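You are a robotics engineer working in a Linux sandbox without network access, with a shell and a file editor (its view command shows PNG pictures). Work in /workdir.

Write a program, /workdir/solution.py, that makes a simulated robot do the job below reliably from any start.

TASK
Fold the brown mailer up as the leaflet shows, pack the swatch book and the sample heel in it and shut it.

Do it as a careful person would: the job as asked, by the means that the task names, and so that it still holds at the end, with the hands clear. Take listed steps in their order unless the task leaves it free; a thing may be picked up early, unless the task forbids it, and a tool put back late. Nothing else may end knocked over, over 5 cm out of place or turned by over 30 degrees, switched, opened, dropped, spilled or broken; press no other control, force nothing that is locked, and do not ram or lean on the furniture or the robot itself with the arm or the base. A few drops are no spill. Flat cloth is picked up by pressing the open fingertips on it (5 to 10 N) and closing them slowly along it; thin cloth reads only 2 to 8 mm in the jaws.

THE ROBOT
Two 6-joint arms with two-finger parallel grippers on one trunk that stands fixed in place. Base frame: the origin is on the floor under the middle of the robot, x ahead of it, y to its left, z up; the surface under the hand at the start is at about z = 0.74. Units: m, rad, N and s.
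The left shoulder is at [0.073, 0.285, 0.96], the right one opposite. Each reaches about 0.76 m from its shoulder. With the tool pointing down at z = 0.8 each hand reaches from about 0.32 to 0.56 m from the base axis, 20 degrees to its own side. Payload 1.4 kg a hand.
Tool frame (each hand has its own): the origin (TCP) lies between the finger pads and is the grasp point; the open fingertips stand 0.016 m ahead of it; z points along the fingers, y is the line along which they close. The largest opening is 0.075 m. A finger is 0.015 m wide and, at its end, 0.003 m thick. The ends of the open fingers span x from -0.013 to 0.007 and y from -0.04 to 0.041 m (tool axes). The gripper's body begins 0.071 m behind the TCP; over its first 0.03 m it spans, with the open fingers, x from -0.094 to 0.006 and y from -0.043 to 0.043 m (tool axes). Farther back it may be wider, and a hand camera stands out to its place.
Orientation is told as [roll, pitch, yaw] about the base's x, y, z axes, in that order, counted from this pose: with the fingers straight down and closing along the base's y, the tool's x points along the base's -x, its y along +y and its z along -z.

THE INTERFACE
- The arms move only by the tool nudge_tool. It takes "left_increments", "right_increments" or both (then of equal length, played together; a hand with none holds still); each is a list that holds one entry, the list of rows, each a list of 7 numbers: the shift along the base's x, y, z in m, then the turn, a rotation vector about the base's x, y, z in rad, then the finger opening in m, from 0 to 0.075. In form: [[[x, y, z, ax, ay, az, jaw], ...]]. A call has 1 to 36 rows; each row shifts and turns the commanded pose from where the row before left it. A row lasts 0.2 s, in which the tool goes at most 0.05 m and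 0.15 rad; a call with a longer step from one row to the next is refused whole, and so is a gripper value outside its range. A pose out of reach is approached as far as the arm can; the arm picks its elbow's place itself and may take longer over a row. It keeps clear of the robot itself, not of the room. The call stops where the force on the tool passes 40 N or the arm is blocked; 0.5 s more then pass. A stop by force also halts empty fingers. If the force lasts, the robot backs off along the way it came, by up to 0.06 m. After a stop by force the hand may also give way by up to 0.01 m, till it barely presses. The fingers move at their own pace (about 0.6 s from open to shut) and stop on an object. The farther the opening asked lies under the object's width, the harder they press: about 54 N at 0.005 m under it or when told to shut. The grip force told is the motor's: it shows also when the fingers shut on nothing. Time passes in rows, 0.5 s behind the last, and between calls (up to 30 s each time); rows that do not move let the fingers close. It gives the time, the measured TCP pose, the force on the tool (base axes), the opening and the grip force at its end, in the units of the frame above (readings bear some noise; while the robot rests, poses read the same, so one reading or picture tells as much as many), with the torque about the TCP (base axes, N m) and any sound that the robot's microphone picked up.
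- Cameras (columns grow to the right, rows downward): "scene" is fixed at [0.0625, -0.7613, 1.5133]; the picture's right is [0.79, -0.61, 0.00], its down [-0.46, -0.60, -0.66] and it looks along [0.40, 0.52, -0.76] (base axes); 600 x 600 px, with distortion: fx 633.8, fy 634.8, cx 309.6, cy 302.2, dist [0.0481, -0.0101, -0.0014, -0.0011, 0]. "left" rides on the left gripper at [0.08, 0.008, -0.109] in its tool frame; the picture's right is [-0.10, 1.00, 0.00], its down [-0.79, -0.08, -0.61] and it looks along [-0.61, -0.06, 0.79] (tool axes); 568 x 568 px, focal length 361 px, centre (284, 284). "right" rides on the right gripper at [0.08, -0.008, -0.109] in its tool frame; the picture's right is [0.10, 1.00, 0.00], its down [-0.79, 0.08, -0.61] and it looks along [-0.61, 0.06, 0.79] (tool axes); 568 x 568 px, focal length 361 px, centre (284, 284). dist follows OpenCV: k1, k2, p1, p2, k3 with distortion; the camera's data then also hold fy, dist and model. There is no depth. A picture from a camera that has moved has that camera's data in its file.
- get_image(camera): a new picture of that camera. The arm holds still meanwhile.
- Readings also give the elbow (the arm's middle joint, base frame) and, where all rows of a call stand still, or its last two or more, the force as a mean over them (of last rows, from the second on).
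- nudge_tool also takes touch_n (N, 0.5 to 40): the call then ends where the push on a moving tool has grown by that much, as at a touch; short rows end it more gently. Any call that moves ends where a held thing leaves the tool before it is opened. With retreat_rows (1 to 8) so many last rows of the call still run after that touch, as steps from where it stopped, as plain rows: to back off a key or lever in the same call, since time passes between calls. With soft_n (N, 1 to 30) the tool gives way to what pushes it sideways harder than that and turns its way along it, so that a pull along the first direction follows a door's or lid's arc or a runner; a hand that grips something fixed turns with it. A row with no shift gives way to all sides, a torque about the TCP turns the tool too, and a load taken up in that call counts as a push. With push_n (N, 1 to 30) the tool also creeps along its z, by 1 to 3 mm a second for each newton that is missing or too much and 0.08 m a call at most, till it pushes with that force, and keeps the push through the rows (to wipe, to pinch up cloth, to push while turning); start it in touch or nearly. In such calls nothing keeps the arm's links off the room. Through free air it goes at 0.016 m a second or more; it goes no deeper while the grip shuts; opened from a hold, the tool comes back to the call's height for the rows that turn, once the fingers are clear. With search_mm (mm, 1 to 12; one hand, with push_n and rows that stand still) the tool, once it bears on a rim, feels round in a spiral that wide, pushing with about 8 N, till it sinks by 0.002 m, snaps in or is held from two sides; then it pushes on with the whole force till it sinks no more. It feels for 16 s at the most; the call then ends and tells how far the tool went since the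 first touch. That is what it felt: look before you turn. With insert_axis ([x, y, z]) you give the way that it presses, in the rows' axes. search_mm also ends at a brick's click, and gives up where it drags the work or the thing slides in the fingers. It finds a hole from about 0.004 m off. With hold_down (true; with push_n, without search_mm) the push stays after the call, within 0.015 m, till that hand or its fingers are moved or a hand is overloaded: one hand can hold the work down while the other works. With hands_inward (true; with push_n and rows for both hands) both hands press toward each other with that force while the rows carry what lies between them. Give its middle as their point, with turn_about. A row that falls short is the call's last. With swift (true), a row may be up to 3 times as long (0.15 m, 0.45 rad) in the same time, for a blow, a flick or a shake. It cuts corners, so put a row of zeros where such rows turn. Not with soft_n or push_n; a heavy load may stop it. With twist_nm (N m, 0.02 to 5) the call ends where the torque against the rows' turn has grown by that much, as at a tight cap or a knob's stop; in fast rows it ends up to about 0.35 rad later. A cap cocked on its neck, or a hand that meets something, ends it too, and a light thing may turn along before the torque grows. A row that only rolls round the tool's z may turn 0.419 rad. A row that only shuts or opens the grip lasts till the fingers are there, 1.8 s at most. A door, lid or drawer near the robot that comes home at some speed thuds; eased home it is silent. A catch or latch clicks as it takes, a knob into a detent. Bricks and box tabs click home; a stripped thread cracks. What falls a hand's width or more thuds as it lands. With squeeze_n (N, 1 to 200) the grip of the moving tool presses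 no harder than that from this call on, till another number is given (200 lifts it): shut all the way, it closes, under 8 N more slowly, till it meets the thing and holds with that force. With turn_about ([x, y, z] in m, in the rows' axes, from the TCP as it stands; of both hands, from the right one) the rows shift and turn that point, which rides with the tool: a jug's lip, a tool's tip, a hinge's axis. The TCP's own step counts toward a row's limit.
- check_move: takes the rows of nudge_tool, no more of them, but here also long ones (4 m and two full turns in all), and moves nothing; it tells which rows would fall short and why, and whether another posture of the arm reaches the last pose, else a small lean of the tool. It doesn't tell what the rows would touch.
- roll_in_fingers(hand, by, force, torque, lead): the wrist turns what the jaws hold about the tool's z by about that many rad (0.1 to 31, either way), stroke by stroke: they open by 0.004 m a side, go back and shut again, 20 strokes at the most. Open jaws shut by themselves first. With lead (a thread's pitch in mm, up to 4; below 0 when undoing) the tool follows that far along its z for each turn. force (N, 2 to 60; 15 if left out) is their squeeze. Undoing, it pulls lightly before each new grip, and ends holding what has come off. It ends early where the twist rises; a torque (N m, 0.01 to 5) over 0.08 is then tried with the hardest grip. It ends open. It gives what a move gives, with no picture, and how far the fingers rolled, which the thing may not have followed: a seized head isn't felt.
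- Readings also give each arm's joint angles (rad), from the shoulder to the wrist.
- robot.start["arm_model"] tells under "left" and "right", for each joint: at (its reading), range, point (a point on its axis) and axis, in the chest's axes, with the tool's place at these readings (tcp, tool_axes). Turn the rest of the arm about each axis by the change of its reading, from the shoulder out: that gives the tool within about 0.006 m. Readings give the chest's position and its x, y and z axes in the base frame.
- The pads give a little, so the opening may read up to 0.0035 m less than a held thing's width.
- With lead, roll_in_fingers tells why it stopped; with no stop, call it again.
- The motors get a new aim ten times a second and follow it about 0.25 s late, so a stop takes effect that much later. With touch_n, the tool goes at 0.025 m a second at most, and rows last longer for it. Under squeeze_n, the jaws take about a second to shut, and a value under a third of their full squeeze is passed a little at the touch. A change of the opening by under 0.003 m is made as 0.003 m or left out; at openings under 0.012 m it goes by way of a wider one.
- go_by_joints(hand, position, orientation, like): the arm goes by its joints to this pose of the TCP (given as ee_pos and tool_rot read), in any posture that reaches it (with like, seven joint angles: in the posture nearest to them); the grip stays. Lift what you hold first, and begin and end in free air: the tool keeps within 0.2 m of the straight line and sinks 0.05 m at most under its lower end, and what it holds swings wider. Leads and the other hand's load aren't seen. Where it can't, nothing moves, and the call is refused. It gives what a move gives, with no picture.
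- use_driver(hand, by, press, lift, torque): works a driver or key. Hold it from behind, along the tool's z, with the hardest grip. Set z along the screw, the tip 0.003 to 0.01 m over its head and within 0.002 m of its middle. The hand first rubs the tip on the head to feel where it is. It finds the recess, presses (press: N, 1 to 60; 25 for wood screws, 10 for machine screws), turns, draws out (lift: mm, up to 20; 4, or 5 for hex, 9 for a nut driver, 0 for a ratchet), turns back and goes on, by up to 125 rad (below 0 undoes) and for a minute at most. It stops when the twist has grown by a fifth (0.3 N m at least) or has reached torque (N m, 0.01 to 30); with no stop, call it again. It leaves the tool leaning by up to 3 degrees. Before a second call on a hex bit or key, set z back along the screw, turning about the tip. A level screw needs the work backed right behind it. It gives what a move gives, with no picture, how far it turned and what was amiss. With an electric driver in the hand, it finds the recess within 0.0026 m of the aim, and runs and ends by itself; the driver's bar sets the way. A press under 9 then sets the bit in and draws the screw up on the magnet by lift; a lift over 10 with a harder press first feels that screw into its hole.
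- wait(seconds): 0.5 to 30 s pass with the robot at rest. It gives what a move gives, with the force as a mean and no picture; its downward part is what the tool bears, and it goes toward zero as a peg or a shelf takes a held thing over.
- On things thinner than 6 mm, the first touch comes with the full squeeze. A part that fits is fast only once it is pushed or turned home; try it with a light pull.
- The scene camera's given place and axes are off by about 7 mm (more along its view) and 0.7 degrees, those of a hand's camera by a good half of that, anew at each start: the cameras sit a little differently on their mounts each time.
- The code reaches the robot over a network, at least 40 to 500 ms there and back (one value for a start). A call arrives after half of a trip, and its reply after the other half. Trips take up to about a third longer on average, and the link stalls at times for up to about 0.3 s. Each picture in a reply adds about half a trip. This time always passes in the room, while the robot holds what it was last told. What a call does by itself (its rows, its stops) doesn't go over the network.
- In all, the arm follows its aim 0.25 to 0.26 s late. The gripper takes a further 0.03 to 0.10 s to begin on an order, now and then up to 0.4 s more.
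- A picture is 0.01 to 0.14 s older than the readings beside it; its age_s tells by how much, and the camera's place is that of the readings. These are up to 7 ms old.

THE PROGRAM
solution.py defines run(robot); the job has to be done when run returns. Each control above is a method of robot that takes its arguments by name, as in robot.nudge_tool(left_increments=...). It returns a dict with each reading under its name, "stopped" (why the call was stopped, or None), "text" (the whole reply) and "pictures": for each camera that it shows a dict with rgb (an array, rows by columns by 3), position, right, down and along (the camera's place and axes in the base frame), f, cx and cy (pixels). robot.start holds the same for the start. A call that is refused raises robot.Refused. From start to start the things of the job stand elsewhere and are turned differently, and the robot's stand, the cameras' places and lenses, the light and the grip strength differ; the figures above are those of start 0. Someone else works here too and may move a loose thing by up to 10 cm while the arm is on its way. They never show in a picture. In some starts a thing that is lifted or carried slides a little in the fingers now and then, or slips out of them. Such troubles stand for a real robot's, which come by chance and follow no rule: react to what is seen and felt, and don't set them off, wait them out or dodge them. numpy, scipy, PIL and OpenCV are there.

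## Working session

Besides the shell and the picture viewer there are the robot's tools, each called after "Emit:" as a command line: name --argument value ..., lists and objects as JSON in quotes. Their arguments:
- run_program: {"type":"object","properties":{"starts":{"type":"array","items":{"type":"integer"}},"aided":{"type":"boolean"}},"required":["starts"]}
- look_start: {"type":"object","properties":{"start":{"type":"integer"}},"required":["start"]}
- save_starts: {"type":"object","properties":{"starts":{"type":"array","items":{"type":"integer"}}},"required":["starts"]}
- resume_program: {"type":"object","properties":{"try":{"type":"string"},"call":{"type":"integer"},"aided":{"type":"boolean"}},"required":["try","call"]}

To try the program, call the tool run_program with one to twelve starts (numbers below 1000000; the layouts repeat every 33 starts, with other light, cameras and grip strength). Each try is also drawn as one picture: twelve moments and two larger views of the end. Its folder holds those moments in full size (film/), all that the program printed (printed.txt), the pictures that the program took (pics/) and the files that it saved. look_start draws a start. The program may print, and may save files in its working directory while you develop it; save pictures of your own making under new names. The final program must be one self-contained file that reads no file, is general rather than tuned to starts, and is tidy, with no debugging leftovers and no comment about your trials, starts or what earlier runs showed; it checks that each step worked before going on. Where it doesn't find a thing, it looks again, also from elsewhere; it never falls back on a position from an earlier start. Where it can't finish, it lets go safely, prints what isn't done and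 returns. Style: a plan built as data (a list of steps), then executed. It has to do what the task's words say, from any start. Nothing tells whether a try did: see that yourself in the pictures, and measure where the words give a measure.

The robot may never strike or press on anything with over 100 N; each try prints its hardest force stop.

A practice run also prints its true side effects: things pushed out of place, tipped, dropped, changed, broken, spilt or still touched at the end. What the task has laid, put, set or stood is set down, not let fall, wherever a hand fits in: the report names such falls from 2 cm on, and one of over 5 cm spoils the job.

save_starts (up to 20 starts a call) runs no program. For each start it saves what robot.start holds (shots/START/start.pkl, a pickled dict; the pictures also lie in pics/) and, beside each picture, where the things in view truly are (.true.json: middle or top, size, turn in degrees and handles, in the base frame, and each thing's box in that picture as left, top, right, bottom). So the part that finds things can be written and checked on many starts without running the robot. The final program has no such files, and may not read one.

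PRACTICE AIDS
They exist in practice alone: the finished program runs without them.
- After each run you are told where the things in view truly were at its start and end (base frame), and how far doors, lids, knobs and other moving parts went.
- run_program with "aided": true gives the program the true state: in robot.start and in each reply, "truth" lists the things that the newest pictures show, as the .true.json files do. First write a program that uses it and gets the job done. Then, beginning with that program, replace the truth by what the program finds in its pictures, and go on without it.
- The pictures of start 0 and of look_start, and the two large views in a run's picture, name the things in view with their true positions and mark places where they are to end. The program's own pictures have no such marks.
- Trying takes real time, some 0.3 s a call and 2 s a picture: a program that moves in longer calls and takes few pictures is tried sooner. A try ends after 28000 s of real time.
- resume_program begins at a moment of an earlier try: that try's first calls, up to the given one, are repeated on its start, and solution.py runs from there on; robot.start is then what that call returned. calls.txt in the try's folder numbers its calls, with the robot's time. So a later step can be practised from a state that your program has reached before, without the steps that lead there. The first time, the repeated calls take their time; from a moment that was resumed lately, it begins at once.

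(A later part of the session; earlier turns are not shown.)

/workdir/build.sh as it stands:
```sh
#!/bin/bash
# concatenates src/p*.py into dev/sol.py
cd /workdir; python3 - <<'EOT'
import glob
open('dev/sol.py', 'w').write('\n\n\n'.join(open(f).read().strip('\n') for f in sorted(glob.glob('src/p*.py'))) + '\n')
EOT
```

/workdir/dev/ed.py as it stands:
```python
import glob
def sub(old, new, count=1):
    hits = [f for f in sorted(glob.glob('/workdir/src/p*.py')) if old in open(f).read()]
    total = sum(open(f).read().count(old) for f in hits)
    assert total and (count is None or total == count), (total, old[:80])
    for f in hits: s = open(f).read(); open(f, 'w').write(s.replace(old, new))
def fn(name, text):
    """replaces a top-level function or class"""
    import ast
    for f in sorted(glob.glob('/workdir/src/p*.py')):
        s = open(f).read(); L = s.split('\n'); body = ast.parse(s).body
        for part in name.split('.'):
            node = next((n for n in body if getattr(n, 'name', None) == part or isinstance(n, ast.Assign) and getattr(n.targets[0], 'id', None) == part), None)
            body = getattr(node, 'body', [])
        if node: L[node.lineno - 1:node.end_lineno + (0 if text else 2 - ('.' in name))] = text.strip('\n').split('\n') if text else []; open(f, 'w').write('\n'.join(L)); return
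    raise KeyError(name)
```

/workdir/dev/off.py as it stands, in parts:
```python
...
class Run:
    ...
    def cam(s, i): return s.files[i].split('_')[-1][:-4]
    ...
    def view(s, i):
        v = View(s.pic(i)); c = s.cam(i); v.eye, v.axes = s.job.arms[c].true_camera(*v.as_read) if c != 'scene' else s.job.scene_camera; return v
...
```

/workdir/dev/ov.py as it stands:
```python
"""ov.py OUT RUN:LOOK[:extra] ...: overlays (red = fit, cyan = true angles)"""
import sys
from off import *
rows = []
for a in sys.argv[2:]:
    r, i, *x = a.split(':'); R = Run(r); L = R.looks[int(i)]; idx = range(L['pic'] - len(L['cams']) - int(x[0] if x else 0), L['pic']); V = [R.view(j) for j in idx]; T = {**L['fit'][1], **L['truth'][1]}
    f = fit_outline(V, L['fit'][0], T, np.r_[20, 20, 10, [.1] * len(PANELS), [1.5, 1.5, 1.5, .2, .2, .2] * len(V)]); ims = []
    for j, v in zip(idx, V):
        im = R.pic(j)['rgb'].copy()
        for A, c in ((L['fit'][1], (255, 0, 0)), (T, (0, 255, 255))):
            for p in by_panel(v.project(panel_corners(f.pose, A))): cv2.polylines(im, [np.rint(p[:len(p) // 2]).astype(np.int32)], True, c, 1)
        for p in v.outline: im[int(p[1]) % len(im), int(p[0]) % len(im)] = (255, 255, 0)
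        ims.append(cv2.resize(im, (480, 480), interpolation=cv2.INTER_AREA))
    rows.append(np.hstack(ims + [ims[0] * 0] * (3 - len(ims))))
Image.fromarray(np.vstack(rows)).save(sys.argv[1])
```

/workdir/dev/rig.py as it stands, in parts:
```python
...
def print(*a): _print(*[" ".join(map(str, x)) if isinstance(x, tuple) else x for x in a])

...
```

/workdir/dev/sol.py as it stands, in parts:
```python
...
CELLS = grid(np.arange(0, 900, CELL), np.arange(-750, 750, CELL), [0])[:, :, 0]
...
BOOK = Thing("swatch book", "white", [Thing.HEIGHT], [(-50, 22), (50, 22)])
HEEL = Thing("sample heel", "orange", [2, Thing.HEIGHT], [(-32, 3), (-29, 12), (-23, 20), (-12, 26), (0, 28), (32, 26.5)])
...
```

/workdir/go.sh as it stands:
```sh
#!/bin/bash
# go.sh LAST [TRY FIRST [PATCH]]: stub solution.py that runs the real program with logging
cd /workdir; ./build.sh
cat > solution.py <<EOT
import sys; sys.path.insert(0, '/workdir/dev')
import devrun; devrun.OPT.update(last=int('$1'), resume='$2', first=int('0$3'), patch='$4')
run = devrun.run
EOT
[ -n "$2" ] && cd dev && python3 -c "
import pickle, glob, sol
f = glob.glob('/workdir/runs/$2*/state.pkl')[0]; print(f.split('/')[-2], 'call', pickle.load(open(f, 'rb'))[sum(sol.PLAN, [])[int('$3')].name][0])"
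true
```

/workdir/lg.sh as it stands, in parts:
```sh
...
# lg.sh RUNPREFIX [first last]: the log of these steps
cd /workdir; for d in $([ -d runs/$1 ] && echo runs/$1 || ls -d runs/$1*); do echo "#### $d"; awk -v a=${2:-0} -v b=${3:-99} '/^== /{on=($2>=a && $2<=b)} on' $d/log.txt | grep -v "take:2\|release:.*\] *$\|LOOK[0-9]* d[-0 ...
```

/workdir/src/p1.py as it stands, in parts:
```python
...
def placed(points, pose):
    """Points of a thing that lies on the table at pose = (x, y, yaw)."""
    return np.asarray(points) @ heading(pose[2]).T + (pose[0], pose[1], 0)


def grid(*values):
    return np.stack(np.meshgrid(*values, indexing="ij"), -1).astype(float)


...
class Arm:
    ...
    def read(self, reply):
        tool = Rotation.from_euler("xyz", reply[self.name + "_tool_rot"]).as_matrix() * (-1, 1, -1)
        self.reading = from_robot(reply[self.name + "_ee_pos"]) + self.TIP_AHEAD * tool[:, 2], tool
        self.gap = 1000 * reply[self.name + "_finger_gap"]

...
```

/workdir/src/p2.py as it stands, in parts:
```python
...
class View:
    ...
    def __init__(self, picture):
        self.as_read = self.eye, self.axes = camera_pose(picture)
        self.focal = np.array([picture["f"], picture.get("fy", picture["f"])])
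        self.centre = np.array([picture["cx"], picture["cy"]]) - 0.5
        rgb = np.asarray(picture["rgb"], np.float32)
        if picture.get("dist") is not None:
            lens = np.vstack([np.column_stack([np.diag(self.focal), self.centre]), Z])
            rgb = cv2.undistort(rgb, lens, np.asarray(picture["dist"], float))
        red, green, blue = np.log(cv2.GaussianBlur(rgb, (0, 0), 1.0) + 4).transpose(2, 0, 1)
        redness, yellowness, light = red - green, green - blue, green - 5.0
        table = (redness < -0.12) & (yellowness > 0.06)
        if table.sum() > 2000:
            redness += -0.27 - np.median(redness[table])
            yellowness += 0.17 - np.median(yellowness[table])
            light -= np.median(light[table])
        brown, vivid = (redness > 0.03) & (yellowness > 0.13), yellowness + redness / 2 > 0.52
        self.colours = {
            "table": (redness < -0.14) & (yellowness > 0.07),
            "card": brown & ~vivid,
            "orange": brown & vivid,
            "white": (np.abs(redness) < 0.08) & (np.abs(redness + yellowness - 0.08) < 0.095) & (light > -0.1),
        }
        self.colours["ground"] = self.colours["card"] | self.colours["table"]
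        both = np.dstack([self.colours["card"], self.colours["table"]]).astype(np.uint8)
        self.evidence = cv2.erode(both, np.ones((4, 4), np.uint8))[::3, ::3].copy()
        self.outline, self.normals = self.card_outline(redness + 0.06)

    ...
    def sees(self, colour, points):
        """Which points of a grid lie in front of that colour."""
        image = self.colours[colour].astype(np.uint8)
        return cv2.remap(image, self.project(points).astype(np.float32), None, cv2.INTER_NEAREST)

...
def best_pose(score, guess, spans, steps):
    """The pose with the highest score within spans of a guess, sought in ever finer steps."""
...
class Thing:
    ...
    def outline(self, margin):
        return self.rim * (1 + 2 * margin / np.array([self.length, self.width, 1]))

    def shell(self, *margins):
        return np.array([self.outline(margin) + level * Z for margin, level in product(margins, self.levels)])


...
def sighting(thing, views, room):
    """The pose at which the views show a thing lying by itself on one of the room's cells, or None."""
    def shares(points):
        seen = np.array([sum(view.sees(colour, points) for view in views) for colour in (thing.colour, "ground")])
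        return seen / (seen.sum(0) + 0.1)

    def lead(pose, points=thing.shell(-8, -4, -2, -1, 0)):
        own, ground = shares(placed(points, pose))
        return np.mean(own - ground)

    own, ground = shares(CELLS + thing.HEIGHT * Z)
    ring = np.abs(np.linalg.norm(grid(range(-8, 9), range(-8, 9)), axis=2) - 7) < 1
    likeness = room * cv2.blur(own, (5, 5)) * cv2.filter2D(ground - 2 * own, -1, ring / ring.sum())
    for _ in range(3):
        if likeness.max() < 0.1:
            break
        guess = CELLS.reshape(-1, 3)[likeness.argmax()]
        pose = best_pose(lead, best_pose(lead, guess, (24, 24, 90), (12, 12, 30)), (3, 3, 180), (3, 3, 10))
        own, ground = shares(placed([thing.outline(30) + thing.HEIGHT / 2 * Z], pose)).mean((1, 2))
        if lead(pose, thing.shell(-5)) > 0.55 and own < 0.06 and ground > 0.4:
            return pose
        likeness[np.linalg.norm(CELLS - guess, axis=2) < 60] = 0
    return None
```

View /tmp/o2.png

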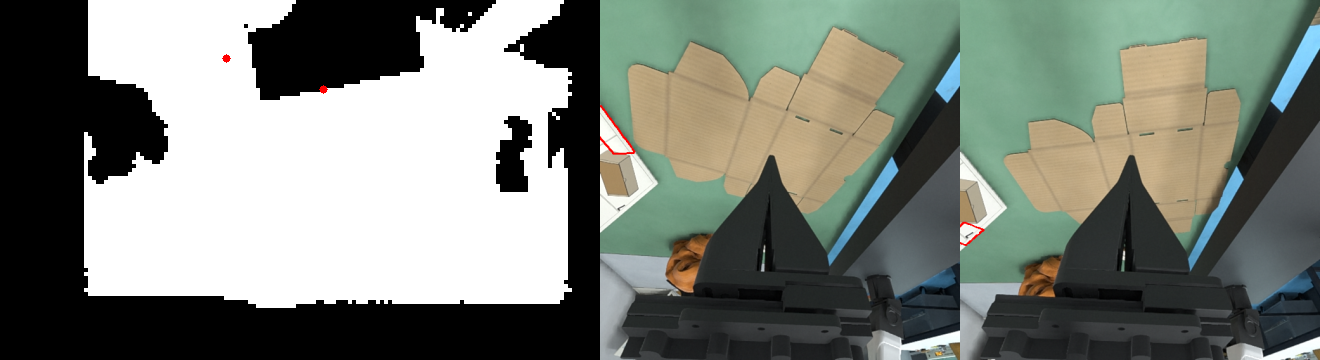

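```bash
cd /workdir/dev; python3 - <<'EOT'
from ed import *
sub('''        if lead(pose, thing.shell(-5)) > 0.55 and own < 0.06 and ground > 0.4:
''', '''        whole = any(view.sees("any", placed(thing.shell(5), pose)).all() for view in views)
        if whole and lead(pose, thing.shell(-5)) > 0.55 and own < 0.06 and ground > 0.4:
''')
sub('''            "table": (redness < -0.14) & (yellowness > 0.07),
''', '''            "any": np.ones_like(brown),
            "table": (redness < -0.14) & (yellowness > 0.07),
''')
EOT
cd ..; ./build.sh; cd dev; cat > u6.py <<'EOT'
"""single-view sightings over all hand pictures of runs: scores of hits and false positives"""
import sys, inspect
from off import *
from multiprocessing import Pool
exec(inspect.getsource(sighting).replace('            return pose', '            return np.r_[pose, lead(pose, thing.shell(-5)), lead(pose, thing.shell(-15, -20)), own, ground, shares(placed(thing.shell(10), pose))[0].mean()]'))
def one(run):
    R = Run(run); j = R.job; room = cv2.blur(j.free.astype(float), (5, 5)) > .85; out = []
    log = open(R.dir + '/log.txt').read()
    for i in range(len(R.files)):
        if R.cam(i) == 'scene': continue
        v = R.view(i)
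        for th, nm in ((BOOK, 'book'), (HEEL, 'heel')):
            p = sighting(th, [v], room)
            if p is not None:
                P = np.array([[float(x) for x in m.split(',')[:2]] for m in re.findall(nm + r'=([-0-9,]+)', log)])
                out.append((nm, np.linalg.norm(P - p[:2], axis=1).min() < 25, abs(p[1]) < 100, p[3:]))
    return out
A = sum(Pool(6).map(one, sys.argv[1:]), []); np.set_printoptions(precision=2)
for nm in ('book', 'heel'):
    for inside in (False, True):
        S = np.array([a[3] for a in A if a[:3] == (nm, True, inside)]); print(nm, 'inside' * inside, len(S), *np.percentile(S, (0, 10, 50, 90, 100), axis=0).T, sep='\n   ')
    print(' false', *[a[3] for a in A if a[:2] == (nm, False)])
EOT
python3 u6.py 098_start{2,4,14,18,21,23}
```

```text
book
   
   42
   [0.57 0.74 0.91 0.91 0.91]
   [0.6  0.72 0.86 0.91 0.91]
   [0.   0.   0.   0.   0.02]
   [0.44 0.59 0.72 0.91 0.91]
   [0. 0. 0. 0. 0.]
book
   inside
   46
   [0.57 0.83 0.91 0.91 0.91]
   [0.61 0.84 0.89 0.91 0.91]
   [0. 0. 0. 0. 0.]
   [0.47 0.49 0.57 0.78 0.81]
   [0.   0.   0.   0.   0.09]
 false
heel
   
   47
   [0.56 0.58 0.77 0.91 0.91]
   [0.65 0.71 0.91 0.91 0.91]
   [0.   0.   0.   0.   0.05]
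   [0.57 0.73 0.88 0.91 0.91]
   [0.   0.   0.22 0.28 0.31]
heel
   inside
   70
   [0.6  0.66 0.71 0.91 0.91]
   [0.87 0.88 0.91 0.91 0.91]
   [0.   0.   0.   0.03 0.05]
   [0.52 0.6  0.68 0.74 0.91]
   [0.   0.09 0.13 0.21 0.29]
 false [0.81 0.75 0.05 0.62 0.44] [0.83 0.91 0.05 0.68 0.53] [0.88 0.78 0.05 0.65 0.51] [0.75 0.34 0.05 0.65 0.52] [0.68 0.74 0.05 0.62 0.45] [0.81 0.87 0.03 0.68 0.55] [0.68 0.53 0.05 0.62 0.4 ] [0.62 0.91 0.   0.57 0.22]
```

```bash
cd /workdir/dev; python3 - <<'EOT'
from ed import *
fn('sighting', '''
def sighting(thing, views, room):
    """The pose at which the views show a thing lying by itself on one of the room's cells, or None."""
    def shares(points):
        seen = np.array([sum(view.sees(colour, points) for view in views) for colour in (thing.colour, "ground")])
        return seen / (seen.sum(0) + 0.1)

    def lead(pose, points=thing.shell(-8, -4, -2, -1, 0)):
        own, ground = shares(placed(points, pose))
        return np.mean(own - ground)

    def convinces(pose):
        whole = any(view.sees("any", placed(thing.shell(5), pose)).all() for view in views)
        beside = shares(placed(thing.shell(10), pose))[0].mean()
        around, ground = shares(placed([thing.outline(30) + thing.HEIGHT / 2 * Z], pose)).mean((1, 2))
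        return whole and lead(pose, thing.shell(-5)) > 0.5 and beside < 0.37 and around < 0.06 and ground > 0.4

    own, ground = shares(CELLS + thing.HEIGHT * Z)
    ring = np.abs(np.linalg.norm(grid(range(-8, 9), range(-8, 9)), axis=2) - 7) < 1
    likeness = room * cv2.blur(own, (5, 5)) * cv2.filter2D(ground - 2 * own, -1, ring / ring.sum())
    for _ in range(3):
        if likeness.max() < 0.1:
            break
        guess = CELLS.reshape(-1, 3)[likeness.argmax()]
        pose = best_pose(lead, best_pose(lead, guess, (24, 24, 90), (12, 12, 30)), (3, 3, 180), (3, 3, 10))
        if convinces(pose):
            return pose
        likeness[np.linalg.norm(CELLS - guess, axis=2) < 60] = 0
    return None
''')
EOT
cd ..; ./go.sh 99; cd dev; python3 - <<'EOT'
from off import *
for run in ('098_start2', '098_start14', '098_start23', '094_start0', '094_start31'):
    R = Run(run); j = pickle.loads(list(R.states.values())[1][2]); n = list(R.states.values())[1][0]
    V = [R.view(i) for i, f in enumerate(R.files) if 7 < int(f.split('/')[-1][:3]) <= n]; room = cv2.blur(j.free.astype(float), (17, 17)) > .45
    print(run, len(V), [(sighting(t, V, room), p) for t, p in zip((BOOK, HEEL), j.places.values())])
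EOT
```

```text
098_start2 16 [(array([419.1, 191.5, 165. ]), array([418.7, 191.3, 164.4])), (array([ 336.4, -487.1,  -99.4]), array([ 332.3, -497.4,   22.5]))]
098_start14 17 [(array([253.4, 281.1, 155. ]), array([254. , 282.1, 156.2])), (array([ 655.1, -272.4,  -49.4]), array([ 659. , -280.7,   48.8]))]
098_start23 17 [(array([343.2, 306.8, 147.5]), array([344.4, 307. , -33.8])), (array([ 288.5, -395.9,   92.5]), array([ 289.1, -392.2, -102.5]))]
094_start0 18 [(None, array([404.1, 178.1, 290. ])), (array([ 367.8, -515.6,  -95.6]), array([ 365.1, -522.9,   25.6]))]
094_start31 17 [(array([454.6, 184.3,  -8.8]), array([455.3, 182.6, 172.5])), (array([ 445.7, -504.9,   85.6]), array([ 447.4, -505.9,   90. ]))]
```

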